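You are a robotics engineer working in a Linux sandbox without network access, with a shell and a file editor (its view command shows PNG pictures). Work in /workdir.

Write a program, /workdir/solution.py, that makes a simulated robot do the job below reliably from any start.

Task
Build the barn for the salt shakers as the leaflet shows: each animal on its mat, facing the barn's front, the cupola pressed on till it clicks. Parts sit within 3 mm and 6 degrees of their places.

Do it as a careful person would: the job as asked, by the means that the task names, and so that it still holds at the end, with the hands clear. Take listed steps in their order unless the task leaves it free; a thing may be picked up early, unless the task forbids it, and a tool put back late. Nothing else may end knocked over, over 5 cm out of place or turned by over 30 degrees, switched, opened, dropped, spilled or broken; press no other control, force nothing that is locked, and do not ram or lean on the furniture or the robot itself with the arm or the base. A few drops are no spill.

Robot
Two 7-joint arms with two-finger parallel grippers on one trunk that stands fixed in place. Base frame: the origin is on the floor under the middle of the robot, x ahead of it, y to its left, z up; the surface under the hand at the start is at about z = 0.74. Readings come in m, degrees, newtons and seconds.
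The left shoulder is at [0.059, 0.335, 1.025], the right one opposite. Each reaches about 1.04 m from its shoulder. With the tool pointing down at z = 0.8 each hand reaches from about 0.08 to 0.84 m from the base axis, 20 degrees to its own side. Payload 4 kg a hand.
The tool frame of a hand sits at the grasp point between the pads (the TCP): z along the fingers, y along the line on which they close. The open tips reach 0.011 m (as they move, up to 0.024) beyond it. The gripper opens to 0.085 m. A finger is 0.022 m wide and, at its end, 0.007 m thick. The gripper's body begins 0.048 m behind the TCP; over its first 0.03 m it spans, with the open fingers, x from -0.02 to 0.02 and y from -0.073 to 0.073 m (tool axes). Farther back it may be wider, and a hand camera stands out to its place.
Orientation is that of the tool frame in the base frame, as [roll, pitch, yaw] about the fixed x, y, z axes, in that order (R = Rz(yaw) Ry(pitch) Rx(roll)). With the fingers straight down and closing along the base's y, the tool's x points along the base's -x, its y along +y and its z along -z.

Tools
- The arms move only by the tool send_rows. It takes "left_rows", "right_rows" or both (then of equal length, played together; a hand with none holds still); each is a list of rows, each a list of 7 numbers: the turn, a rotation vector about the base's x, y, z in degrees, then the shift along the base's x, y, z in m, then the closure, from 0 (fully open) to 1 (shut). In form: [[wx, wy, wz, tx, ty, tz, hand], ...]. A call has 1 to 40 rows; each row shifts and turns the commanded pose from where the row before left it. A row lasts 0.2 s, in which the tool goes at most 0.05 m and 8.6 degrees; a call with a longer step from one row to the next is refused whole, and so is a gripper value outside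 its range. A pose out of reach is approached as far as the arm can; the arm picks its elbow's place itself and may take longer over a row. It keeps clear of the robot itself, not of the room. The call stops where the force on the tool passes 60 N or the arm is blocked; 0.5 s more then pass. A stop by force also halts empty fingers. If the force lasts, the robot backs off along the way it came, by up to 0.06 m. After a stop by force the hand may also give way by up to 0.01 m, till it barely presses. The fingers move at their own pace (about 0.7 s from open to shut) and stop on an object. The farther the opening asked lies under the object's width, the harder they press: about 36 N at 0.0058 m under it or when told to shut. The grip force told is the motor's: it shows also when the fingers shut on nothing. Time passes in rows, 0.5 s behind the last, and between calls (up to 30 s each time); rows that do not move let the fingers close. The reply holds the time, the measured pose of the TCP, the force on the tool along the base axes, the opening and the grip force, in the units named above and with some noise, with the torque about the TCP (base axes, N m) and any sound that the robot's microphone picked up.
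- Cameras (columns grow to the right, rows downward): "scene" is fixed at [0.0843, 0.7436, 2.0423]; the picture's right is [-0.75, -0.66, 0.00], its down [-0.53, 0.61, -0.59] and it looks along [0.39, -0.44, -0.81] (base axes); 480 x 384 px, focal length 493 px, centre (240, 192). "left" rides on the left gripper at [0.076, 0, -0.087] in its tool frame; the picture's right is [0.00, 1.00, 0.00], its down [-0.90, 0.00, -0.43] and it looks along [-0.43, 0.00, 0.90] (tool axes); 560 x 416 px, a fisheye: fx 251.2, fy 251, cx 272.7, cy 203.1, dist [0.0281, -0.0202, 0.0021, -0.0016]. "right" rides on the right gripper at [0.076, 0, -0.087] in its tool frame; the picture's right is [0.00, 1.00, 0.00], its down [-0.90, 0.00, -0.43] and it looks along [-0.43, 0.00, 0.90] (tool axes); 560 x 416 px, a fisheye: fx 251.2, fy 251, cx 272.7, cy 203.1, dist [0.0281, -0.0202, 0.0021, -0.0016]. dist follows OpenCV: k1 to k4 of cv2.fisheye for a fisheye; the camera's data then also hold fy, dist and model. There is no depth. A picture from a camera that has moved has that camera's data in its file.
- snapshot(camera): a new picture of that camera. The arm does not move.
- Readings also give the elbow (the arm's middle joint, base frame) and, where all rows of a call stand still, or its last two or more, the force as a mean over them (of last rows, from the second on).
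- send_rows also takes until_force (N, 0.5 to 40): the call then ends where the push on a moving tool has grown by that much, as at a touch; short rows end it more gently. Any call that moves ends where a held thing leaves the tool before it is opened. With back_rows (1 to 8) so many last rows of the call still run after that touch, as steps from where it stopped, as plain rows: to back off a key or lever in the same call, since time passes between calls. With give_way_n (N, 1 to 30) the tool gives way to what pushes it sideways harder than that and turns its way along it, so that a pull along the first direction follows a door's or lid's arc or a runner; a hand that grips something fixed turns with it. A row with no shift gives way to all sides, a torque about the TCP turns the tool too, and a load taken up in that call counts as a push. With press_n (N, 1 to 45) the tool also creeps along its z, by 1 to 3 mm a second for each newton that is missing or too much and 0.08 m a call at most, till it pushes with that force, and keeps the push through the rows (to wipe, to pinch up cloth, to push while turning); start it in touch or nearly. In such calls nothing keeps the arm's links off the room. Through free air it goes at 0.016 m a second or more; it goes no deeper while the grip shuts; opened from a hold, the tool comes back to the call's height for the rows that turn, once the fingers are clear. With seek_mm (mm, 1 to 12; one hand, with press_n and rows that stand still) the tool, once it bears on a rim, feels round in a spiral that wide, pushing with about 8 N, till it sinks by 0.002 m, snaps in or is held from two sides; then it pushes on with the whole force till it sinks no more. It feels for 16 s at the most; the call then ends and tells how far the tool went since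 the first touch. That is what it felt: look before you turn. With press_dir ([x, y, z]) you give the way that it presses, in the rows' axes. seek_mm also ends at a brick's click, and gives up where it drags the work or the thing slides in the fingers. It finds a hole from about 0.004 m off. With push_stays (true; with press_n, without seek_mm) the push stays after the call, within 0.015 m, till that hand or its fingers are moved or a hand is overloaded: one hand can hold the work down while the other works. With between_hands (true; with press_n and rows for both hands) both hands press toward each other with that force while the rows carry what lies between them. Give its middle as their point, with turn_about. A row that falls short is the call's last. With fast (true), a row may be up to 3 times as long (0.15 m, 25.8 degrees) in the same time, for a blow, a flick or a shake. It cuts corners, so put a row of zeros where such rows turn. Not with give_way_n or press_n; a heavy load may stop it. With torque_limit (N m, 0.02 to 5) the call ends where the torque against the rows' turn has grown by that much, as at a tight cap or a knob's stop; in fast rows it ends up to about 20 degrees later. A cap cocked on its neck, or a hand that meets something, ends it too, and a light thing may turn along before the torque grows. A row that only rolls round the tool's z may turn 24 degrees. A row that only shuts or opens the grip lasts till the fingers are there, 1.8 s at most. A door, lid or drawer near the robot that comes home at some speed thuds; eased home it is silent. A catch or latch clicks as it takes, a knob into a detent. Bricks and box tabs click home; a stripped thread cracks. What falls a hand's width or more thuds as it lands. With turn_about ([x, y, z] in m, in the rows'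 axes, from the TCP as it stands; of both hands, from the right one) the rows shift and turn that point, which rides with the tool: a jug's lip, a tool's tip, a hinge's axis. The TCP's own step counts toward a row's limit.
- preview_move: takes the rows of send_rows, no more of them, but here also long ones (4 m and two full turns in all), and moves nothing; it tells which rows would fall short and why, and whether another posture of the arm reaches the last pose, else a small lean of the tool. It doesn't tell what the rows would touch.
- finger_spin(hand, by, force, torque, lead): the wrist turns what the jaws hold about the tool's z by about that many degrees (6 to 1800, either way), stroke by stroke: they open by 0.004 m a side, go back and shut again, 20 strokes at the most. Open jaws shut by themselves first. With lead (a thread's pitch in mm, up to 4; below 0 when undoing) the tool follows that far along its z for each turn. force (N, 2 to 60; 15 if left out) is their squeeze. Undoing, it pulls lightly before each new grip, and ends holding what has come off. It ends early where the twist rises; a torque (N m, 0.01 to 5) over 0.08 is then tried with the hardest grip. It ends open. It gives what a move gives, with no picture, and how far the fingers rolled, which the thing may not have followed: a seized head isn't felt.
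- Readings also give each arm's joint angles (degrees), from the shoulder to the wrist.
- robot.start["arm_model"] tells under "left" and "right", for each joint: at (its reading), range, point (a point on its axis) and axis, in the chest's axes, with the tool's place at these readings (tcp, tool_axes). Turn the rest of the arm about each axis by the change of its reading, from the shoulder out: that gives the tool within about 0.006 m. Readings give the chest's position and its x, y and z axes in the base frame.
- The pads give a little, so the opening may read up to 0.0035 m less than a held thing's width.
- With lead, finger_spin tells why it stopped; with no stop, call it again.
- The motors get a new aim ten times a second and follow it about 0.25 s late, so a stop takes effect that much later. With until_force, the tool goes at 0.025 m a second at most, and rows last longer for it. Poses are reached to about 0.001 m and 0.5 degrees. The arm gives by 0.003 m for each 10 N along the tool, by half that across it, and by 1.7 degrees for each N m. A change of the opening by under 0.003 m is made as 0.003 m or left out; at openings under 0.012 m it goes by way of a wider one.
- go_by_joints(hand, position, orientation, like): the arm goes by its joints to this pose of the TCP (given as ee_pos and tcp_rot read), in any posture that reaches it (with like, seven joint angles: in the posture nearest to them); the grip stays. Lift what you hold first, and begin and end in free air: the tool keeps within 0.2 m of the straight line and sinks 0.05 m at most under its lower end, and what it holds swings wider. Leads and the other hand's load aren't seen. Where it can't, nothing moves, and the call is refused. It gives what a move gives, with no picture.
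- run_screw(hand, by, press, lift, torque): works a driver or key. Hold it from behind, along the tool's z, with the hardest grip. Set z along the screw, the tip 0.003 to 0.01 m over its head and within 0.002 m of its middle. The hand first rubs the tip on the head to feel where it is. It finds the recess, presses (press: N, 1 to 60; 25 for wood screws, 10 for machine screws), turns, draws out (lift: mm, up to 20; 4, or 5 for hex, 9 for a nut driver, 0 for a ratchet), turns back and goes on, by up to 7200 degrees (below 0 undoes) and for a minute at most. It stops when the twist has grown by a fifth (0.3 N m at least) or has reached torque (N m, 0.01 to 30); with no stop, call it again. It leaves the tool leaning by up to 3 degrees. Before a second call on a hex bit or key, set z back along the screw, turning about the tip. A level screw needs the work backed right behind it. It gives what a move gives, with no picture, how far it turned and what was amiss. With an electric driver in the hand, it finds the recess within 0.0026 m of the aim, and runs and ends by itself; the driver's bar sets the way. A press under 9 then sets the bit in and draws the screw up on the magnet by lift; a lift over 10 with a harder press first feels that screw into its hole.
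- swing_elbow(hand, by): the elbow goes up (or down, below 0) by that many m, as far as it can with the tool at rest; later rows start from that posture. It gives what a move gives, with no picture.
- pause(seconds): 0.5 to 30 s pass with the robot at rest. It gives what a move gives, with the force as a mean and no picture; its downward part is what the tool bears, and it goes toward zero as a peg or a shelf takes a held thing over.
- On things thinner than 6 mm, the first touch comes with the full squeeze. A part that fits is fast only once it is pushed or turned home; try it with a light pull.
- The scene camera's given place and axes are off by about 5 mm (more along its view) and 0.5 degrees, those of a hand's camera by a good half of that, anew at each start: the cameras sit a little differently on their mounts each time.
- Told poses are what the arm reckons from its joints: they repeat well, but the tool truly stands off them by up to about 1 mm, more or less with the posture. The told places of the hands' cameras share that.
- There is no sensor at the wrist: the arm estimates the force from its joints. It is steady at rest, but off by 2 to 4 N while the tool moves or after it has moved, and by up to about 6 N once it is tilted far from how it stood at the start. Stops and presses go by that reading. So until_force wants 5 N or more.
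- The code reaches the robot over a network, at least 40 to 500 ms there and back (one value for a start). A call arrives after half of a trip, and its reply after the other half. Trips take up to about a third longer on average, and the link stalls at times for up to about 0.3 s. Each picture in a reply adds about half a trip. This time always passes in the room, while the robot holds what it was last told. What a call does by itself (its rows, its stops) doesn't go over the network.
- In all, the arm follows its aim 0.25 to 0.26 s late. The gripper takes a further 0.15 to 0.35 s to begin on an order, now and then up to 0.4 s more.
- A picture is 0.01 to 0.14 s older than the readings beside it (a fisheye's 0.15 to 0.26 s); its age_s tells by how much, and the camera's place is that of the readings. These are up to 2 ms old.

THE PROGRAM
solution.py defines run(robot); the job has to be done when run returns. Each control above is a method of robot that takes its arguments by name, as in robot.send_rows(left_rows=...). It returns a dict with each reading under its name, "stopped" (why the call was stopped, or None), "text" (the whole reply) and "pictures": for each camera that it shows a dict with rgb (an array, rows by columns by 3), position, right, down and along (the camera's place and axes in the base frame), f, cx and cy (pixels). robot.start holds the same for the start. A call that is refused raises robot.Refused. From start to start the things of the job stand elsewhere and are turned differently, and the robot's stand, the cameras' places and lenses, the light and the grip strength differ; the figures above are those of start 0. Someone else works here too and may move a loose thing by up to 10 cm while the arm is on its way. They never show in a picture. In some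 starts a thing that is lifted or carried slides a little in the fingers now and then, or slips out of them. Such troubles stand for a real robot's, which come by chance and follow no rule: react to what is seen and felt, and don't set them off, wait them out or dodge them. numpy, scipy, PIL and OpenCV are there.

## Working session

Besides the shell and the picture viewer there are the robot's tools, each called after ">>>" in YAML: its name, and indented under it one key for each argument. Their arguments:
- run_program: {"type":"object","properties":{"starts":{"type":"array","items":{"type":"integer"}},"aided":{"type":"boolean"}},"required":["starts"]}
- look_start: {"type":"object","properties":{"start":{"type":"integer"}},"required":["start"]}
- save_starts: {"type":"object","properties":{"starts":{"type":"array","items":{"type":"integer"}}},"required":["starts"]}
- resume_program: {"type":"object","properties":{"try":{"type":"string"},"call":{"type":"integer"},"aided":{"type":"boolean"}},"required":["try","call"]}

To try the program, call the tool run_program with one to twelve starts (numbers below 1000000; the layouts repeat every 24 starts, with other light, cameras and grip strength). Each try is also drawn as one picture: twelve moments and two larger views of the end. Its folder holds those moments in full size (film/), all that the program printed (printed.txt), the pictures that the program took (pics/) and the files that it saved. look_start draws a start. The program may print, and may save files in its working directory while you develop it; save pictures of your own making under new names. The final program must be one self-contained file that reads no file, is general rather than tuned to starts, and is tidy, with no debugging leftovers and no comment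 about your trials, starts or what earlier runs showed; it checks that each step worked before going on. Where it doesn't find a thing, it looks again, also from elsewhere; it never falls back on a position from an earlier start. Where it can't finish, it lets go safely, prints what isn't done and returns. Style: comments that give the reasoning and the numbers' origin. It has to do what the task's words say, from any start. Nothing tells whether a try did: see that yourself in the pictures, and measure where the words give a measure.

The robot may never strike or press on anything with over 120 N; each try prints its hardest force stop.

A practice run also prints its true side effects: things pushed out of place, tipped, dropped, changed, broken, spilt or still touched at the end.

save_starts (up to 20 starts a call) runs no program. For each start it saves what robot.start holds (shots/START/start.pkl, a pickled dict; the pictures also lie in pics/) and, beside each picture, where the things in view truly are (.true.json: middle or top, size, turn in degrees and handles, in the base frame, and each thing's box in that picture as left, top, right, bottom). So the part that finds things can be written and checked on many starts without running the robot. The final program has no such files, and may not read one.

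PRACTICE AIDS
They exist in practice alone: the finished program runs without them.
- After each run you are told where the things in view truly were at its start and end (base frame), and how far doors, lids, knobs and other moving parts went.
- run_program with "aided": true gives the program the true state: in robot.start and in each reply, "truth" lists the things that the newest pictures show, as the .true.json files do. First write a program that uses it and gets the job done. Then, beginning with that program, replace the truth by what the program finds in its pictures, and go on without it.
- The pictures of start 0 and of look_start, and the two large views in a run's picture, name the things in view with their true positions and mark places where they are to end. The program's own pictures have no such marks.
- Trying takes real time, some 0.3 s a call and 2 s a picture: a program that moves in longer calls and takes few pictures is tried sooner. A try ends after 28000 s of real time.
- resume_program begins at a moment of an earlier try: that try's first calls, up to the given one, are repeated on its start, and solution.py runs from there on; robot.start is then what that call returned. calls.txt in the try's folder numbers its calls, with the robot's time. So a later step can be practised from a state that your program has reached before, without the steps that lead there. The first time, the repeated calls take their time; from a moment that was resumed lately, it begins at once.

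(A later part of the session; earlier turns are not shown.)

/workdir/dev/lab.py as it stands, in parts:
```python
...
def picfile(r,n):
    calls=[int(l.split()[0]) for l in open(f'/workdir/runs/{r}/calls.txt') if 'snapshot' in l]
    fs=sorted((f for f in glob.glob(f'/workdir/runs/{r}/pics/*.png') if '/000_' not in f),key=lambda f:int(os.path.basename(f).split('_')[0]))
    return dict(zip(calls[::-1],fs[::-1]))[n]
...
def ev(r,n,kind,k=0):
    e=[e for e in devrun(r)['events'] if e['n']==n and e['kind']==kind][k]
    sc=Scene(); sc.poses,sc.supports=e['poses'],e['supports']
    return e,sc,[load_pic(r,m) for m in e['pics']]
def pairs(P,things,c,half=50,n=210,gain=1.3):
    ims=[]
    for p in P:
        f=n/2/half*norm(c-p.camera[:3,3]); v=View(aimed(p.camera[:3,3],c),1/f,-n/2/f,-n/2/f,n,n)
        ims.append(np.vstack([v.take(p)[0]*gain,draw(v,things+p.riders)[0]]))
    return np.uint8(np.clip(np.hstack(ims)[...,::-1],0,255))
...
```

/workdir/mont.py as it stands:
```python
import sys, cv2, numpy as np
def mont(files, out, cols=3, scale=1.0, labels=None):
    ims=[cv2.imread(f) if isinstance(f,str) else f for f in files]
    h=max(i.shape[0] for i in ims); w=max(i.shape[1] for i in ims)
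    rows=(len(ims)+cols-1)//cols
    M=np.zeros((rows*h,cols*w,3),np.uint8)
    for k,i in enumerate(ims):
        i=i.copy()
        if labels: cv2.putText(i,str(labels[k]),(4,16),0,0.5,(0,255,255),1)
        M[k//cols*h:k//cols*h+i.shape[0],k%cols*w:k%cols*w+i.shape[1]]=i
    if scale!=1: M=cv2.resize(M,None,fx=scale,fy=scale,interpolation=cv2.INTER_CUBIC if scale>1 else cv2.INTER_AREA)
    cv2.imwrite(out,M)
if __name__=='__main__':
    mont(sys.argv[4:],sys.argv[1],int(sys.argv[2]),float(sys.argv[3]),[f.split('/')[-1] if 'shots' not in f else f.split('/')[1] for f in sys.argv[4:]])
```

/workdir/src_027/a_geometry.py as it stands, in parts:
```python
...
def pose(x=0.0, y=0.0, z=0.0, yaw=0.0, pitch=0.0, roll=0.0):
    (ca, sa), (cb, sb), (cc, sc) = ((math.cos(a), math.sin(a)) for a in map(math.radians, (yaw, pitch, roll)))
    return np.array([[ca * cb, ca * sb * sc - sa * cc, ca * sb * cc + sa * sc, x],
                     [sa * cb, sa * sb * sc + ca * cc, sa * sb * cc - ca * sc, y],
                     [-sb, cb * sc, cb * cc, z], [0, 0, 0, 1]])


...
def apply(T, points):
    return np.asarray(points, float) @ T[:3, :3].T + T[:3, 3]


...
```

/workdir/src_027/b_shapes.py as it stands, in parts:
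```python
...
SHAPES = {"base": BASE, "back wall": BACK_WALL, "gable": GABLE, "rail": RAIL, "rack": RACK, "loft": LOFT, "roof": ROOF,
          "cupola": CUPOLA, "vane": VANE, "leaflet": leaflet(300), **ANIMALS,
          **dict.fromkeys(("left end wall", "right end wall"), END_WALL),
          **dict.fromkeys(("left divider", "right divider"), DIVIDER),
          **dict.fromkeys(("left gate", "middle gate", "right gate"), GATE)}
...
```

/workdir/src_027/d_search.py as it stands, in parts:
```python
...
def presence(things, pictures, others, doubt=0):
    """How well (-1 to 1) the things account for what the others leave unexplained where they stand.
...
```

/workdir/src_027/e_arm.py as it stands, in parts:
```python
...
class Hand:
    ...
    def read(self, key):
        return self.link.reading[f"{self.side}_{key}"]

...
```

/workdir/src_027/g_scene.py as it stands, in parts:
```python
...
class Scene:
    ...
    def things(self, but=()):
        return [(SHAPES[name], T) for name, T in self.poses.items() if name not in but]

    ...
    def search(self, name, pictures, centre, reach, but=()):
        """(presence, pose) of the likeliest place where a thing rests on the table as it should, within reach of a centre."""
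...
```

View /workdir/runs/027_start124/film.png

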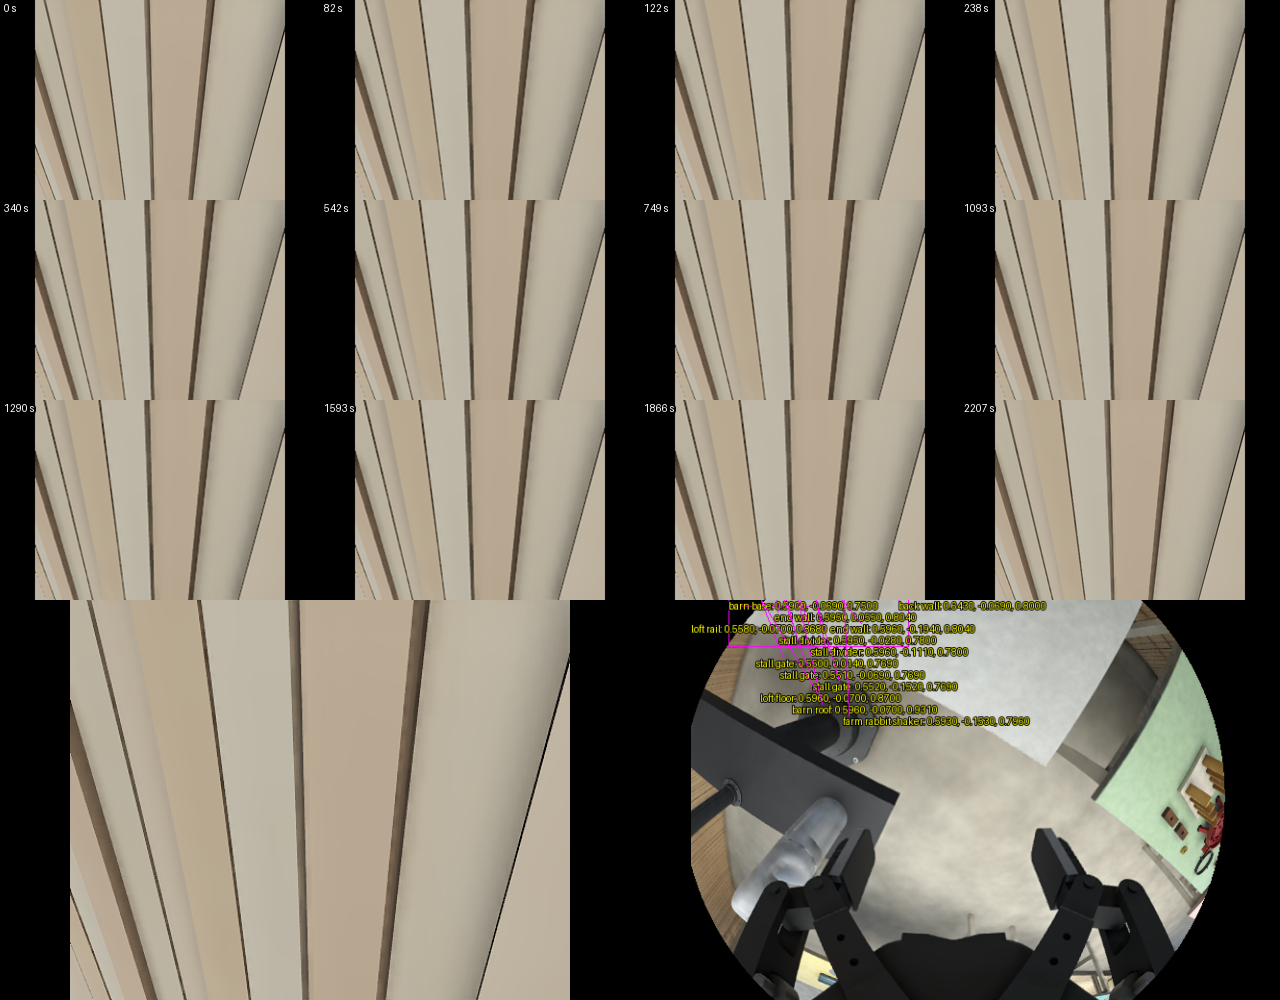

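```bash
cd /workdir; grep -v "   \. " runs/027_start124/log.txt | cut -c1-170 | sed -n 151,300p | grep -v "refit rack"
```

```text
 313  835.8 ===== left divider
 313  835.8 plan left divider ('0.4', 'left', None)  cpu 0
 317  853.1 shows left divider True p0.81
 317  853.1 GRIP left divider left tip [-14.   0.  22.] w 8.0 lean 0 open 28 margin 8.0
 328  880.3 refit base True p0.78 moved [-0.4 -0.3  0.  -0.2] at [591.3 -69.8 760.  -90.3]
 328  880.3 measure left divider views [328, 327] p0.65 shift [ 3.2 -0.3  0.2 -0.   1.4 -0. ] rel [ -10.3    0.4   27.4    2.7    0.  -179.6]
 331  885.7 refit base False p0.55 moved [ 0.  0.  0. -0.] at [591.3 -69.8 760.  -90.3]
 331  885.7 !! measure the base is not where it was
 331  885.7 !! fit_in the base is not where it was
 331  885.7 !!!!! RECOVER left divider the base is not where it was
 341  910.5 search base ([],) p0.60 (array([590.3, -69.8, 760. , -89.8]), array([0., 0., 1.])) cpu 4
 341  910.5 shows back wall True p0.77
 341  910.5 shows right end wall True p0.88
 341  910.5 shows left end wall True p0.88
 341  910.5 shows cow True p0.68
 341  910.5 shows pig True p0.75
 341  910.5 shows rabbit True p0.71
 341  910.5 shows right divider True p0.78
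 347  937.3 refit base True p0.57 moved [-0.1  0.8  0.  -0.5] at [591.1 -69.8 760.  -90.3]
 347  937.3 measure left divider views [347, 346] p0.66 shift [ 0.1 -0.3 -0.  -0.   1.  -0. ] rel [  -8.2    0.1   25.3    1.4    0.  -179.6]
 347  937.3 !! recover the left divider has swung so far in the fingers that they would knock something
 347  937.3 !!!!! RECOVER left divider the left divider has swung so far in the fingers that they would knock something
 355  963.3 refit base True p0.55 moved [-0.2  0.3  0.  -0.1] at [591.4 -69.6 760.  -90.4]
 355  963.3 measure left divider views [355, 354] p0.64 shift [ 2.4 -0.3 -0.  -0.   0.8 -0. ] rel [ -9.5   0.5  25.8  -1.5  -0.3 180. ]
 355  963.3 !! recover the left divider has swung so far in the fingers that they would knock something
 355  963.3 !!!!! RECOVER left divider the left divider has swung so far in the fingers that they would knock something
 362  988.2 refit base True p0.49 moved [-0.7 -1.4  0.   0.2] at [589.9 -68.8 760.  -90.2]
 362  988.2 measure left divider views [362, 361] p0.62 shift [ 0.7 -0.2  0.1  0.  -0.2 -0. ] rel [ -6.5  -0.8  26.2   0.6  -0.  179.8]
 362  988.2 !! recover the left divider has swung so far in the fingers that they would knock something
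 362  988.2 !!!!! RECOVER left divider the left divider has swung so far in the fingers that they would knock something
 369 1017.3 measure left divider views [369, 368] p0.46 shift [ 15.6   0.2  18.9   0.  -36.4  -0. ] rel [-34.7 329.6  40.6 -24.6 -30.7 -74.3]
 373 1031.4 measure left divider views [369, 368, 373] p0.60 shift [-6.8  0.1  0.3  0.   0.6 -0. ] rel [-39.8 351.4  21.9   0.2   0.5 -77.1]
 376 1036.5 measure left divider views [376, 375] p0.59 shift [-0.2  0.7 -0.1 -0.   1.4 -0. ] rel [-39.7 345.5  21.6   1.1   1.2 -77.2]
 379 1060.9 lower False above 3.3
 385 1068.9 measure left divider views [385, 384] p0.57 shift [-1.7  0.3  0.6  0.   1.9  0. ] rel [-40.5 346.7  23.1   1.3   1.9 -77.5]
 388 1093.2 lower False above 3.8
 394 1101.3 measure left divider views [394, 393] p0.53 shift [ 0.5 -0.   0.   0.   1.1 -0. ] rel [-39.6 347.4  20.9   0.5   1.1 -78.2]
 397 1125.1 lower False above 4.7
 399 1129.0 !! recover the left divider does not go down into its place
 399 1129.0 !!!!! RECOVER left divider the left divider does not go down into its place
 408 1152.2 measure left divider views [408, 407] p0.61 shift [  4.3  -1.8  -2.5  -0.  -11.7   0. ] rel [-42.  343.1  19.6  -8.   -9.6 -78.3]
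 412 1166.2 measure left divider views [408, 407, 412] p0.63 shift [ 0.2 -2.1 -0.1  0.  -1.7  0. ] rel [-43.1 347.   22.   -1.2  -1.3 -78.6]
 415 1191.8 lower False above 3.7
 421 1199.8 measure left divider views [421, 420] p0.63 shift [ 0.8  1.5 -0.3 -0.  -0.7  0. ] rel [-42.  345.7  21.5  -0.7  -0.5 -78.4]
 424 1224.8 lower False above 2.8
 430 1232.8 measure left divider views [430, 429] p0.63 shift [-0.3  0.3 -0.  -0.   0.6  0. ] rel [-42.  348.5  22.4   0.9   0.9 -80.1]
 433 1257.6 lower False above 2.8
 435 1261.5 !! recover the left divider does not go down into its place
 435 1261.5 !!!!! RECOVER left divider the left divider does not go down into its place
 443 1287.9 !! recover the left divider had to be put down
 443 1287.9 !!!!! RECOVER left divider the left divider had to be put down
 453 1313.5 shows back wall True p0.71
 453 1313.5 shows left end wall True p0.85
 453 1313.5 search left divider ([],) p0.87 (array([437.9,  41.3, 749.8, -80.6]), array([-0.,  0.,  1.])) cpu 3
 453 1313.5 shows back wall True p0.71
 453 1313.5 shows left end wall True p0.85
 453 1313.5 ===== left divider
 453 1313.5 plan left divider ('0.4', 'left', None)  cpu 0
 457 1328.7 refit left divider True p0.77 moved [ 1. -0.  0. -0.] at [438.   40.3 749.8 -80.6]
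 457 1328.7 GRIP left divider left tip [14.  0. 22.] w 8.0 lean 1 open 28 margin 8.0
 466 1353.7 refit base True p0.55 moved [ 2.4  0.9  0.  -0.3] at [590.9 -71.2 760.  -90.5]
 466 1353.7 measure left divider views [466, 465] p0.78 shift [-0.7 -0.3 -0.3 -0.  -0.8 -0. ] rel [-8.7  3.  25.8 -0.2 -0.9  0. ]
 468 1362.0 lower True above -0.8
 469 1362.0 refit base True p0.45 moved [0.3 6.5 0.  0.6] at [597.3 -71.6 760.  -89.9]
 474 1368.6 refit base True p0.56 moved [-0.4 -6.2  0.  -0.6] at [591.1 -71.2 760.  -90.5]
 474 1368.6 measure left divider views [474, 473] p0.82 shift [ 0.2 -0.6  0.5 -0.1 -0.5 -0.3] rel [-0.3  0.2 -0.4 -0.3 -0.6 -0.2]
 474 1368.6 ===== right gate
 474 1368.6 plan right gate ('0.6', 'left', None)  cpu 1
 477 1384.1 shows right gate True p0.85
 477 1384.1 GRIP right gate left tip [ 0.  -5.9  6.1] w 67.6 lean 7 open 85 margin 8.0
 488 1410.4 refit base True p0.74 moved [-0.4  0.1  0.   0.5] at [591.2 -70.8 760.  -90.1]
 488 1410.4 measure right gate views [488, 487] p0.88 shift [ 0.7  0.  -0.3 -0.5 -0.3 -0.2] rel [ 0.7 -8.2 23.8 -0.6 -0.3 -1. ]
 491 1419.8 lower True above -0.3
 492 1419.8 refit base True p0.81 moved [-0.6 -0.2  0.  -0.1] at [591.  -70.2 760.  -90.1]
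 496 1425.1 refit base True p0.72 moved [0.5 0.1 0.  0. ] at [591.1 -70.7 760.  -90.1]
 496 1425.1 measure right gate views [496, 495] p0.80 shift [ 0.4 -0.1 -0.1 -0.6  0.   0.4] rel [-0.1  0.4 -0.5 -0.4  0.3  0.3]
 496 1425.1 ===== middle gate
 496 1425.1 plan middle gate ('0.9', 'left', None)  cpu 1
 499 1437.3 shows middle gate True p0.74
 499 1437.3 GRIP middle gate left tip [19.  0.  6.] w 6.0 lean 0 open 26 margin 6.3
 509 1463.5 refit base True p0.72 moved [-0.7  0.4  0.   0. ] at [591.5 -70.  760.  -90. ]
 509 1463.5 measure middle gate views [509, 508] p0.83 shift [ 0.2  0.3  0.3 -0.  -0.  -0. ] rel [ 1.2 -6.9 26.9  0.  -0.1  0.1]
 511 1471.0 lower True above 0.1
 512 1471.0 refit base True p0.69 moved [-0.   0.7  0.  -0.2] at [592.2 -69.9 760.  -90.3]
 516 1475.6 refit base True p0.70 moved [ 0.1 -0.6  0.   0.2] at [591.6 -70.1 760.  -90. ]
 516 1475.6 measure middle gate views [516, 515] p0.85 shift [-0.3  0.3  0.1  0.2 -0.  -0.1] rel [ 0.2  0.2  0.2  0.2 -0.   0.1]
 516 1475.6 ===== left gate
 516 1475.6 plan left gate ('2.3', 'left', None)  cpu 1
 519 1489.4 shows left gate True p0.75
 519 1489.4 GRIP left gate left tip [23.  0. 17.] w 6.0 lean 0 open 26 margin 8.0
 529 1515.2 refit base True p0.69 moved [ 0.1 -0.4  0.  -0. ] at [591.3 -70.2 760.  -90.1]
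 529 1515.2 measure left gate views [529, 528] p0.84 shift [ 1.   0.9  0.  -0.  -0.2 -0. ] rel [ 1.7 -4.5 26.4 -0.  -0.  -0. ]
 532 1539.6 lower True above -0.6
 533 1539.6 refit base True p0.66 moved [-0.2 -0.2  0.   0.3] at [591.  -70.  760.  -89.8]
 538 1546.3 refit base True p0.69 moved [-0.4 -0.2  0.  -0. ] at [590.8 -69.6 760.  -89.9]
 538 1546.3 measure left gate views [538, 537] p0.88 shift [ 0.1  1.5  0.3 -1.4  0.1 -1. ] rel [ 0.1 -0.3 -0.4  0.3 -0.2  1.5]
 538 1546.3 ===== loft
 546 1574.7 refit base True p0.62 moved [-0.8 -1.9  0.   0.3] at [588.9 -68.8 760.  -89.6]
 546 1574.7 measure cow views [542, 546] p0.80 shift [-0.5 -1.2 -0.6  0.3 -0.5 -3.1] rel [ 1.   1.4 -0.2 -0.2  1.3 -5.1]
 553 1599.8 refit base True p0.69 moved [ 1.8  1.9  0.  -0. ] at [590.8 -70.5 760.  -89.6]
 553 1599.8 measure cow views [551, 553] p0.76 shift [ 1.9  1.7  0.5 -0.3 -0.3 -0.4] rel [ 1.3  1.   0.3 -0.4  1.  -5.4]
 553 1599.8 !! fit_in the cow has been pushed out of its place
 553 1599.8 !!!!! RECOVER loft the cow has been pushed out of its place
 555 1608.3 ===== cow
 555 1608.3 plan cow ('0.7', 'right', None)  cpu 0
 557 1613.2 refit base True p0.72 moved [-1.1 -0.   0.   0.4] at [590.8 -69.4 760.  -89.3]
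 557 1613.2 shows cow True p0.76
 557 1613.2 GRIP cow right tip [  0.  -16.4  41.6] w 23.7 lean 18 open 44 margin 7.2
 560 1619.0 refit base True p0.73 moved [-0.4 -0.5  0.  -0.2] at [590.3 -69.  760.  -89.5]
 567 1636.7 refit base True p0.63 moved [-0.   0.4  0.   0.2] at [590.6 -69.  760.  -89.3]
 567 1636.7 measure cow views [567, 566] p0.60 shift [ 1.4  0.8 -1.2  0.1 -1.5  1.1] rel [ 0.7  1.1 27.3  0.3 -1.5  0.6]
 570 1646.2 lower True above -0.7
 571 1646.2 refit base True p0.75 moved [ 0.2 -0.5  0.  -0.3] at [590.1 -69.2 760.  -89.6]
 575 1650.8 refit base True p0.64 moved [-0.1  0.8  0.   0.3] at [590.9 -69.1 760.  -89.3]
 575 1650.8 measure cow views [575, 574] p0.77 shift [ 0.3  0.4  0.1  0.2 -0.5 -0.4] rel [ 0.1  0.  -0.7  0.1 -0.7 -0.2]
 575 1650.8 ===== loft
 580 1664.8 refit base True p0.69 moved [ 0.4 -0.7  0.   0. ] at [590.3 -69.5 760.  -89.3]
 580 1664.8 measure cow views [578, 580] p0.77 shift [-0.1 -0.9  0.6 -0.1 -0.1  0.7] rel [-0.4 -0.2 -0.  -0.  -0.8  0.5]
 580 1664.8 refit base True p0.70 moved [-0.  0.  0.  0.] at [590.3 -69.4 760.  -89.3]
 580 1664.8 measure pig views [578, 580] p0.72 shift [-0.1  0.   0.4 -0.3 -0.  -0.4] rel [-0.3  0.2  0.3 -0.  -0.3  0.1]
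 580 1664.8 refit base True p0.71 moved [-0.  0.  0.  0.] at [590.3 -69.4 760.  -89.3]
 580 1664.8 measure rabbit views [578, 580] p0.69 shift [-0.1 -0.4  0.1 -0.1  0.  -0.5] rel [-0.  -0.8 -0.4 -0.6  0.1  0.5]
 580 1664.8 plan loft ('0.3', 'right', None)  cpu 0
 582 1672.1 refit loft True p0.88 moved [0.  0.8 0.  0. ] at [ 630.9 -381.   752.    83. ]
 582 1672.1 GRIP loft right tip [0. 0. 8.] w 10.0 lean 0 open 30 margin 8.0
 592 1694.6 refit base True p0.67 moved [ 0.2  0.5  0.  -0.4] at [590.8 -69.7 760.  -89.7]
 592 1694.6 measure loft views [592, 591] p0.86 shift [-0.4  1.  -0.9  0.2  0.  -0. ] rel [   0.1   -0.6   25.2    0.3   -0.1 -179.4]
 594 1704.8 lower True above -0.7
 595 1704.8 refit base True p0.74 moved [0.  3.4 0.  0.3] at [594.2 -69.7 760.  -89.4]
 599 1709.5 refit base True p0.80 moved [ 0.2 -3.6  0.  -0.2] at [590.7 -69.9 760.  -89.6]
 599 1709.5 measure loft views [599, 598] p0.88 shift [-0.5 -0.3 -0.3 -0.2 -0.2 -0. ] rel [   0.     1.2   -1.    -0.1    0.  -179.9]
 599 1709.5 ===== gable
 599 1709.5 plan gable ('0.8', 'left', None)  cpu 0
```

```bash
cd /workdir; awk '$1>=321 && $1<=334' runs/027_start124/log.txt | cut -c1-200; ls runs/027_start124/pics | grep -E "^0?3(2[5-9]|3[0-2])" ; python - <<'F'
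import cv2,numpy as np,glob
fs=[f for n in (327,328,330,331) for f in glob.glob(f'/workdir/runs/027_start124/pics/*{n}_*.png')]
print(fs)
ims=[cv2.imread(f) for f in fs[:4]]
while len(ims)<4: ims.append(ims[0]*0)
cv2.imwrite('/workdir/v/a.png',np.vstack([np.hstack(ims[:2]),np.hstack(ims[2:])]))
F
```

```text
 321  860.2 refit rack True p0.77 moved [0.3 0.5 0.  0.1] at [592.5 269.6 756.  -77.6]
 322  862.2    . l 1  [552.6 332.4 802. ] F [ 0.7 -0.4  0.2] w8.0 q [ 21  45  34  97 -32  49 -76] 
 323  863.8    . l 5 {'until_force': 20} [553.  331.6 818. ] F [ 1.   0.9 -2.6] w8.0 q [ 21  43  35  96 -30  51 -76] 
 324  869.9    . l 27  [603.1 -28.2 943.8] F [0.9 1.6 0.5] w8.0 q [ 38  53  13  42 -10  86 -29] 
 325  875.4    . l 24 {'until_force': 7} [603.1 -28.  833. ] F [1.4 0.  0.9] w8.0 q [ 39  58  14  53 -12  70 -27] 
 326  880.3    . r 20  [ 505.2 -169.1  873.5] F [ 1.7 -1.1  0.1] w85.1 q [  0  42   7  96 -48  68 -14] 
 328  880.3 refit base True p0.78 moved [-0.4 -0.3  0.  -0.2] at [591.3 -69.8 760.  -90.3]
 328  880.3 measure left divider views [328, 327] p0.65 shift [ 3.2 -0.3  0.2 -0.   1.4 -0. ] rel [ -10.3    0.4   27.4    2.7    0.  -179.6]
 329  885.7    . l 7  [614.7 -27.8 832.5] F [-0.2 -0.4 -1. ] w8.0 q [ 37  60  13  47 -13  75 -27] 
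 331  885.7 refit base False p0.55 moved [ 0.  0.  0. -0.] at [591.3 -69.8 760.  -90.3]
 331  885.7 !! measure the base is not where it was
 331  885.7 !! fit_in the base is not where it was
 331  885.7 !!!!! RECOVER left divider the base is not where it was
 332  890.6    . r pause  [ 505.2 -169.2  873.5] F [ 1.1 -0.9  1.6] w85.1 q [  0  42   7  96 -48  68 -14] 
 333  895.3    . r 20  [ 370.4 -490.4 1110.1] F [ 1.9 -0.7  1.1] w85.1 q [-17   5  11  90  -1  86  59] 
 334  899.5    . r 16  [ 566.1 -196.6  911.1] F [ 0.6 -0.5  2.4] w85.1 q [ 20  33   6  86  -2  57 -18] 
327_left.json
327_left.png
328_right.json
328_right.png
['/workdir/runs/027_start124/pics/327_left.png', '/workdir/runs/027_start124/pics/328_right.png']
```

View /workdir/v/a.png

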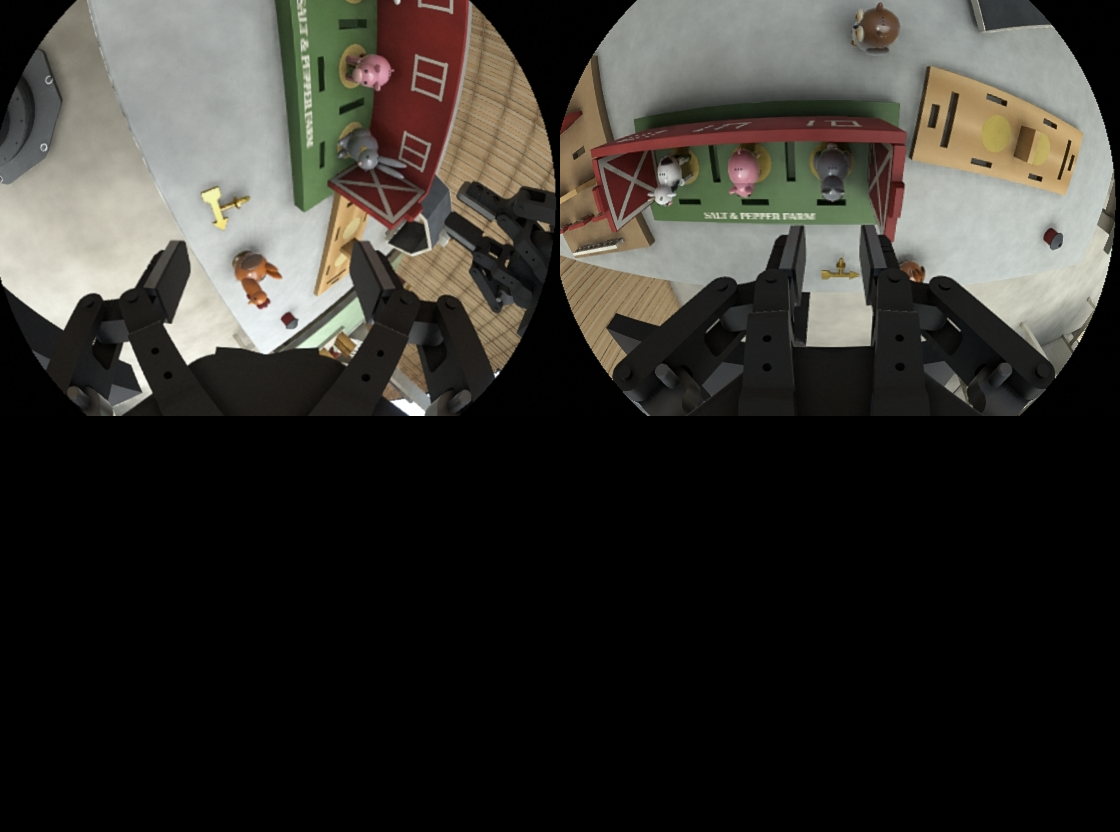

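```bash
cd /workdir; sed -n 155,200p dev/lab.py
```

```text
def devrun(r): return pickle.load(open(f'/workdir/runs/{r}/dev.pkl','rb'))
def load_pic(r,meta):
    (n,side),cam,tool,w,op,ow=meta; f=picfile(r,n); assert side in f
    d=json.load(open(f[:-3]+'json')); d['rgb']=cv2.imread(f)[...,::-1]
    p=Picture(d,cam,[(gripper(round(w)),tool),(gripper(round(ow)),op),(WRIST,op)]); p.n=(n,side); return p
def event(r,kind,name,k=0):
    e=[e for e in devrun(r)['events'] if e['kind']==kind and e['name']==name][k]
    sc=Scene(); sc.poses,sc.supports=e['poses'],e['supports']
    return e,sc,[load_pic(r,m) for m in e['pics']]

def picfile(r,n):
    calls=[int(l.split()[0]) for l in open(f'/workdir/runs/{r}/calls.txt') if 'snapshot' in l]
    fs=sorted((f for f in glob.glob(f'/workdir/runs/{r}/pics/*.png') if '/000_' not in f),key=lambda f:int(os.path.basename(f).split('_')[0]))
    return dict(zip(calls[::-1],fs[::-1]))[n]
def run_fit(src,names,runs,kinds=('measure',),maxpics=16,rounds=2,iters=2,freedom=(2,2,2,1.5,1.5,1.5),pick=None):
    "refit a shape's parameters on the pictures of measure events"
    sn=Snip(src); pics=[];poses=[];others=[]
    for r in runs:
        for e in devrun(r)['events']:
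            if e['kind'] in kinds and e['name'] in names and (pick is None or pick(e)):
                sc=Scene(); sc.poses,sc.supports=e['poses'],e['supports']
                for m in e['pics']: pics.append(load_pic(r,m)); poses.append(e['T']); others.append(sc.things([e['name']]))
    idx=np.linspace(0,len(pics)-1,min(maxpics,len(pics))).round().astype(int); pics,poses,others=([a[i] for i in idx] for a in (pics,poses,others))
    for _ in range(rounds):
        poses=[fit(sn.make(),T,[p],o,freedom=freedom,levels=(3,1.7,1)).pose for p,T,o in zip(pics,poses,others)]
        views=[auto_view(p,sn.make(),T) for p,T in zip(pics,poses)]
        sd=snip_fit(sn,pics,poses,views,others=others,iters=iters,times=1)
    print(sn.text(sn.p,1)); print(sd)
    return sn,pics,poses,others
def ev(r,n,kind,k=0):
    e=[e for e in devrun(r)['events'] if e['n']==n and e['kind']==kind][k]
    sc=Scene(); sc.poses,sc.supports=e['poses'],e['supports']
    return e,sc,[load_pic(r,m) for m in e['pics']]
def pairs(P,things,c,half=50,n=210,gain=1.3):
    ims=[]
    for p in P:
        f=n/2/half*norm(c-p.camera[:3,3]); v=View(aimed(p.camera[:3,3],c),1/f,-n/2/f,-n/2/f,n,n)
        ims.append(np.vstack([v.take(p)[0]*gain,draw(v,things+p.riders)[0]]))
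    return np.uint8(np.clip(np.hstack(ims)[...,::-1],0,255))
def builder(r,key,k=0):
    "a Builder in the state of a checkpoint, without a robot"
    c=devrun(r)['ckpt']; st=pickle.loads([v for kk,v in c.items() if kk[1]==key][k])
    class R: start={f'{s}_{k}':v for s in('left','right') for k,v in {'ee_pos':[.4,.4,1.1],'tcp_rot':[180,0,180],'width':.085,'joint angles':[0]*7}.items()}
    b=Builder(R); b.scene.__dict__.update(st['scene']); b.__dict__.update(st['own'])
    for h,d in zip(b.hands,st['hands']): h.__dict__.update(d); h.grasp=h.grasp and Grasp(*h.grasp)
    return b
```

```bash
cd /workdir; cat > t.py <<'F'
exec(open('dev/lab.py').read())
r='027_start124'
ims=[cv2.imread(picfile(r,n)) for n in (327,328,330,331)]
cv2.imwrite('/workdir/v/a.png',np.vstack([np.hstack(ims[:2]),np.hstack(ims[2:])]))
e,sc,P=ev(r,328,'measure'); print(e.keys())
print([ (m[0],m[2].round(2)) for m in e['pics']][:2])
F
python t.py
```

```text
dict_keys(['kind', 'name', 'T', 'n', 'pics', 'poses', 'supports', 'loads'])
[((328, 'left'), array([[  1.  ,   0.  ,   0.01, 603.35],
       [  0.  ,  -1.  ,   0.  , -28.69],
       [  0.01,  -0.  ,  -1.  , 832.8 ],
       [  0.  ,   0.  ,   0.  ,   1.  ]])), ((327, 'right'), array([[   0.6 ,   -0.79,   -0.14,  504.86],
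       [  -0.54,   -0.53,    0.65, -169.26],
       [  -0.59,   -0.31,   -0.75,  873.63],
       [   0.  ,    0.  ,    0.  ,    1.  ]]))]
```

View /workdir/v/a.png

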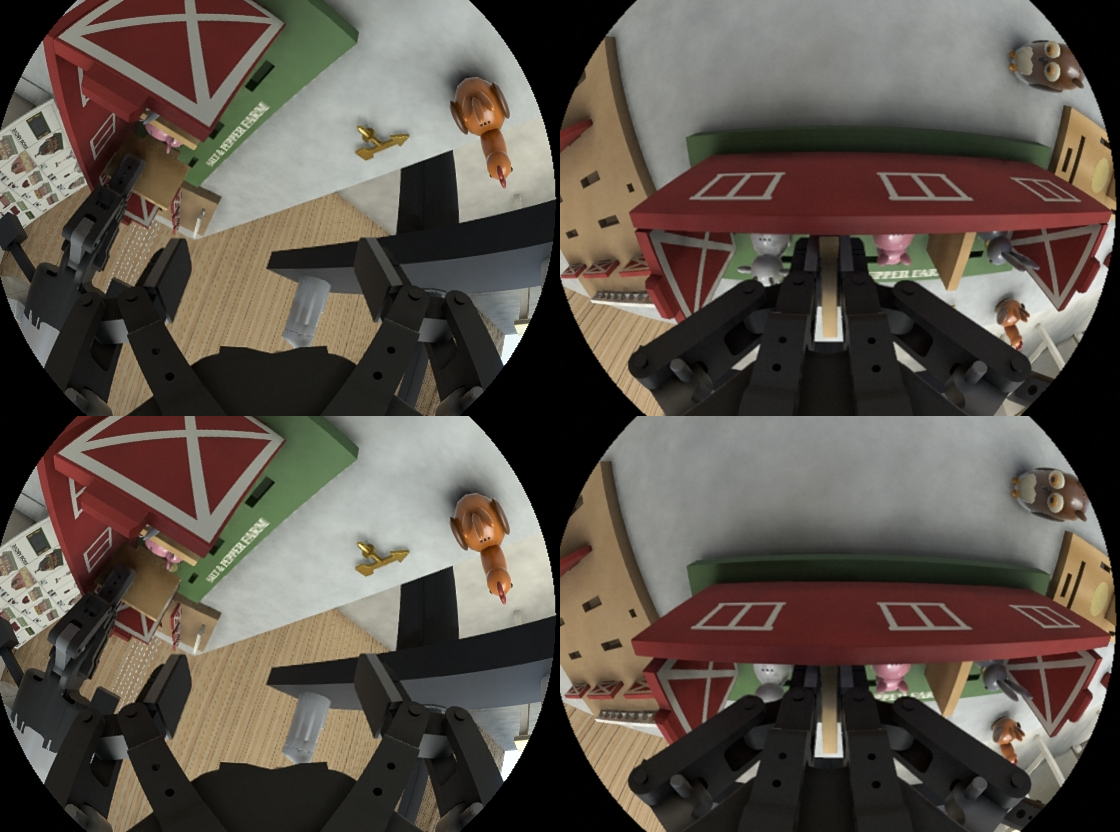

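```bash
cd /workdir; cat > t.py <<'F'
import re,glob,numpy as np,collections
D=collections.defaultdict(list)
for f in sorted(glob.glob('runs/02[67]_start*/log.txt')):
    L=open(f).read().splitlines(); grip=None
    for l in L:
        if ' GRIP ' in l: grip=l.split(' GRIP ')[1].split(' tip')[0].rsplit(' ',1)[0]
        m=re.search(r'measure (.*) views \[(.*?)\] p([\d.]+) shift \[(.*?)\]',l)
        if m and m[1]==grip:
            grip=None; s=np.array(m[4].split(),float); k=m[1].split()[-1] if 'back' not in m[1] else 'back'
            D[k].append((*s,float(m[3]),f.split('/')[1][4:],l.split()[0]))
for k,v in D.items():
    a=np.array([x[:7] for x in v]); h=np.hypot(a[:,0],a[:,1])
    print('%-8s n%3d p med %.2f min %.2f  lateral med %.1f 90%% %.1f'%(k,len(v),np.median(a[:,6]),a[:,6].min(),np.median(h),np.percentile(h,90)),[(x[7][5:],x[8],*np.round(x[:3],1).tolist(),round(x[4]),x[6]) for x,hh in zip(v,h) if hh>2.3 and k not in('vane','cow','hen','owl','pig','rabbit')][:7])
F
python t.py
```

```text
cow      n 44 p med 0.56 min 0.31  lateral med 1.7 90% 2.7 []
owl      n 36 p med 0.68 min 0.47  lateral med 0.9 90% 1.8 []
vane     n 55 p med 0.70 min 0.31  lateral med 0.9 90% 1.9 []
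base     n 27 p med 0.89 min 0.73  lateral med 1.0 90% 1.7 []
back     n 24 p med 0.91 min 0.87  lateral med 0.8 90% 1.8 [('121', '95', -2.3, -0.7, -3.2, 3, 0.92)]
wall     n 49 p med 0.89 min 0.82  lateral med 1.0 90% 2.0 [('115', '140', 4.5, -0.5, -6.1, -4, 0.92)]
pig      n 32 p med 0.66 min 0.43  lateral med 0.8 90% 1.5 []
rabbit   n 23 p med 0.67 min 0.63  lateral med 1.4 90% 1.9 []
divider  n 48 p med 0.78 min 0.65  lateral med 1.0 90% 1.8 [('120', '265', -3.1, 0.0, -3.2, 5, 0.83), ('124', '328', 3.2, -0.3, 0.2, 1, 0.65)]
gate     n 71 p med 0.82 min 0.76  lateral med 0.8 90% 1.4 [('102', '317', -3.3, 0.5, -8.4, 12, 0.83)]
loft     n 26 p med 0.87 min 0.82  lateral med 1.0 90% 1.8 []
gable    n 26 p med 0.91 min 0.48  lateral med 0.9 90% 1.8 [('94', '307', 2.9, -0.7, -2.9, -3, 0.48), ('103', '329', -0.4, 2.8, 1.3, 0, 0.91)]
hen      n 37 p med 0.55 min 0.40  lateral med 1.2 90% 2.3 []
rail     n 24 p med 0.84 min 0.78  lateral med 0.9 90% 1.4 []
roof     n 23 p med 0.84 min 0.80  lateral med 0.9 90% 2.0 [('114', '552', -1.5, -2.5, -3.0, 0, 0.83)]
cupola   n 24 p med 0.85 min 0.80  lateral med 0.9 90% 1.4 [('108', '459', 1.7, 1.9, 0.4, 0, 0.85), ('125', '623', -9.4, 0.7, 0.8, 19, 0.81)]
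```

```bash
cd /workdir; cat src/c_vision.py | sed -n 95,248p
```

```text
            window = view.window(apply(seen, solid.corners))
            if window is None:
                continue
            x, y = view.x[:, window[1]], view.y[window[0]]
            if solid.paint:
                rows, columns = np.nonzero(owner[window] == index)
                points = np.c_[x[0, columns], y[rows, 0], np.ones(len(rows))] / near[window][rows, columns, None]
                inside = solid.outside(apply(eye, points)) < 0
                colour[window][rows[inside], columns[inside]] = solid.colour
                continue
            hit = solid.cast(eye, x, y)
            if hit is not None:
                ahead = hit[0] > near[window]
                near[window][ahead], owner[window][ahead], colour[window][ahead] = hit[0][ahead], index, solid.colour
                # The room is lit from above: in the pictures an upright face has 0.68 of a top's brightness.
                light[window][ahead] = 0.68 + 0.32 * (hit[1](ahead) @ T[2, :3]) if shape.shaded else 1
    return colour * light[..., None], near, owner


# Brightness and two colour differences. Colour counts more, since shadows leave it alone.
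OPPONENTS = np.float32([[1 / 3, 1 / 3, 1 / 3], [1.2, -1.2, 0], [0.5, 0.5, -1]])


def slopes(image):
    return [cv2.Sobel(image, cv2.CV_32F, *order, scale=1 / 8) for order in ((1, 0), (0, 1))]


def edges(rgb, blur):
    """Six gradients a pixel, scaled so that any clear edge has about the same strength."""
    level = cv2.blur(cv2.blur(rgb, (21, 21)), (21, 21)) + 25       # the 25 keeps grain out of the blacks
    g = np.dstack([(s / level) @ OPPONENTS.T for s in slopes(cv2.GaussianBlur(rgb, (0, 0), blur))])
    return g / np.sqrt(cv2.GaussianBlur((g * g).sum(2), (0, 0), 2.5) + 0.025 ** 2)[..., None]


def grown(mask, by):
    return cv2.dilate(np.uint8(mask), cv2.getStructuringElement(cv2.MORPH_ELLIPSE, (2 * by + 1,) * 2)) > 0


def framing(picture, things, coarseness):
    """A view that holds what a picture shows of some things, or None. Coarseness 1 keeps the picture's detail."""
    points = np.concatenate([apply(T, shape.skin(12)) for shape, T in things])
    points = points[picture.shows(points)]
    if len(points) < 4:
        return None
    origin = picture.camera[:3, 3]
    towards = points - origin
    eye = aimed(origin, origin + (towards / np.linalg.norm(towards, axis=1, keepdims=True)).mean(0))
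    local = apply(inv(eye), points)
    flat = np.clip(local[:, :2] / np.maximum(local[:, 2:], 1), -1.6, 1.6)
    pitch = coarseness / picture.lens["f"]
    margin = 8 * pitch + 0.02
    low, span = flat.min(0) - margin, np.ptp(flat, axis=0) + 2 * margin
    pitch = max(pitch, coarseness * math.sqrt(span.prod() / 150000))
    return View(eye, pitch, *low, *(int(s / pitch) for s in span))


class Match:
    """The drawn edges of some things in one picture, as 3D points that can be moved over it."""

    CELL = 7    # px; within a cell the drawn and the seen edges are taken to differ by one factor

    def __init__(self, picture, things, others, coarseness):
        self.count = 0
        view = self.view = framing(picture, things, coarseness)
        if view is None:
            return
        times = int(np.clip(math.sqrt(120000 / (view.width * view.height)), 1, 3))
        colour, near, owner = draw(view.finer(times), things + others + picture.riders)
        size = view.width, view.height
        own = (owner >= 0) & (owner < len(things))
        own_near = cv2.resize(cv2.dilate(near * own, np.ones((times, times), np.uint8)), size, interpolation=cv2.INTER_NEAREST_EXACT)
        other_near = cv2.resize(near * ~own, size, interpolation=cv2.INTER_NEAREST_EXACT)
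        rgb, inside = view.take(picture)
        # An edge moves with the surface in front. Where that is another thing's, it tells nothing of ours.
        spread = cv2.dilate(own_near, cv2.getStructuringElement(cv2.MORPH_ELLIPSE, (7, 7)))
        usable = (spread > 0) & ~grown((other_near > 1.04 * spread) & (spread > 0) | ~inside, 3)
        self.rgb, self.drawn = rgb, cv2.resize(colour, size, interpolation=cv2.INTER_AREA)
        self.seen = edges(rgb, 0.8)
        drawn = edges(self.drawn, math.hypot(0.8, picture.blur / (view.pitch * picture.lens["f"])))
        strength = cv2.GaussianBlur((drawn * drawn).sum(2), (0, 0), 1)
        rows, columns = np.nonzero(usable & (strength > 0.15))
        self.count = len(rows)
        if self.count == 0:
            return
        self.edges = drawn[rows, columns]
        self.slopes = np.stack([s[rows, columns] for s in slopes(drawn)], -1)
        self.points = apply(view.eye, view.rays()[rows, columns] / spread[rows, columns, None])
        self.cells = np.unique(rows // self.CELL * 10000 + columns // self.CELL, return_inverse=True)[1]

    def compare(self, move):
        """The seen edges under the points after a move, and the points in the view's axes."""
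        view = self.view
        local = apply(inv(view.eye) @ move, self.points)
        at = np.float32((local[:, :2] / local[:, 2:] - (view.left, view.top)) / view.pitch)
        at = np.pad(at, ((0, -len(at) % 64), (0, 0))).reshape(-1, 64, 2)
        seen = [cv2.remap(self.seen[..., k:k + 3], at, None, cv2.INTER_CUBIC) for k in (0, 3)]
        return np.dstack(seen).reshape(-1, 6)[:self.count], local

    def step(self, move, pivot):
        """Gauss-Newton's matrix and right side for a further shift and turn in the axes of `pivot`."""
        seen, local = self.compare(move)
        cells = self.cells
        both, drawn2, seen2 = (np.bincount(cells, (a * b).sum(1)) for a, b in
                               ((seen, self.edges), (self.edges, self.edges), (seen, seen)))
        gain = np.clip(both / (drawn2 + 1e-9), 0, 1.5)
        misfit = (seen2 - gain * both) / np.bincount(cells)
        weight = (1 / (0.1 + np.maximum(misfit, 0)))[cells]
        gain = gain[cells]
        pivot = inv(self.view.eye) @ pivot
        axes = pivot[:3, :3].T
        motion = np.concatenate([np.broadcast_to(axes, (self.count, 3, 3)),
                                 np.cross(axes, (local - pivot[:3, 3])[:, None]) * (math.pi / 180)], 1)
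        flow = (motion[..., :2] - motion[..., 2:] * (local[:, :2] / local[:, 2:])[:, None]) \
            / (local[:, 2, None, None] * self.view.pitch)
        J = (self.slopes @ flow.transpose(0, 2, 1) * (gain * np.sqrt(weight))[:, None, None]).reshape(-1, 6)
        residual = ((seen - gain[:, None] * self.edges) * np.sqrt(weight)[:, None]).ravel()
        return J.T @ J, -J.T @ residual, (flow * flow).sum(2).mean(0) ** 0.5

    def sums(self, move):
        seen = self.compare(move)[0]
        return np.array([(seen * self.edges).sum(), (self.edges ** 2).sum(), (seen ** 2).sum()])


Fit = collections.namedtuple("Fit", "pose score")      # the score, from -1 to 1, tells how well the edges agree

ON_TABLE = (30, 30, 0, 0, 0, 30)
SHARED_PIXELS = 60      # neighbouring pixels err together: this many count as one measurement


def fit(parts, guess, pictures, others=(), freedom=ON_TABLE, pivot=None, levels=(3, 1.7, 1)):
    """Refine the pose of a rigid group of (shape, pose in the group) from coarse to fine. `freedom` holds the standard
    deviations of the guess, 0 for what is known: shifts along and turns about the axes of a pivot, by default level ones."""
    free = np.flatnonzero(freedom)
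    prior = 1 / np.array(freedom, float)[free] ** 2
    T, gone, pivot = guess, np.zeros(6), pose(*guess[:3, 3]) if pivot is None else pivot
    for coarseness in levels:
        things = [(shape, T @ place) for shape, place in parts]
        matches = [m for m in (Match(p, things, list(others), coarseness) for p in pictures) if m.count > 20]
        if not matches:
            return Fit(T, 0)
        drawn_at = inv(T)
        for _ in range(12):
            steps = [m.step(T @ drawn_at, pivot) for m in matches]
            H = sum(s[0] for s in steps)[np.ix_(free, free)] / SHARED_PIXELS + np.diag(prior)
            delta = np.zeros(6)
            delta[free] = np.linalg.solve(H, sum(s[1] for s in steps)[free] / SHARED_PIXELS - prior * gone[free])
            pixels = max(norm(s[2] * delta) for s in steps)
            delta *= min(1, 1.5 / (pixels + 1e-9))
            gone += delta
            T, pivot = pivot @ frame(delta[:3], spin(delta[3:])) @ inv(pivot) @ T, pivot @ pose(*delta[:3])
            if pixels < 0.03:
                break
    both, drawn2, seen2 = sum(m.sums(T @ drawn_at) for m in matches)
    return Fit(T, both / math.sqrt(drawn2 * seen2 + 1e-9))
```

```bash
cd /workdir; cat > t.py <<'F'
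exec(open('dev/lab.py').read())
r='027_start124'
e,sc,P=ev(r,328,'measure'); T=e['T']; sh=SHAPES['left divider']
a=pairs(P[1:],sc.things()+[(sh,T)],apply(T,sh.middle),half=60,n=400,gain=1.8)
T2=T@pose(-3.2,0,0) if True else T
outs=[a]
for dx in (-3.2,3.2):
    outs.append(pairs(P[1:],sc.things()+[(sh,T@pose(dx))],apply(T,sh.middle),half=60,n=400,gain=1.8))
cv2.imwrite('/workdir/v/a.png',np.hstack(outs))
for dx in (-6,-3.2,-1.5,0,1.5,3.2,6): print(dx,(T@pose(dx))[:3,3].round(1),[round(presence([(sh,T@pose(dx))],[p],sc.things()),2) for p in P])
F
python t.py
```

```text
-6 [591.7 -27.8 787.6] [np.float64(0.61), np.float64(0.69)]
-3.2 [588.9 -27.8 787.5] [np.float64(0.51), np.float64(0.75)]
-1.5 [587.2 -27.8 787.5] [np.float64(0.44), np.float64(0.76)]
0 [585.7 -27.8 787.4] [np.float64(0.41), np.float64(0.73)]
1.5 [584.2 -27.8 787.4] [np.float64(0.4), np.float64(0.69)]
3.2 [582.5 -27.8 787.3] [np.float64(0.41), np.float64(0.68)]
6 [579.7 -27.8 787.2] [np.float64(0.47), np.float64(0.66)]
```

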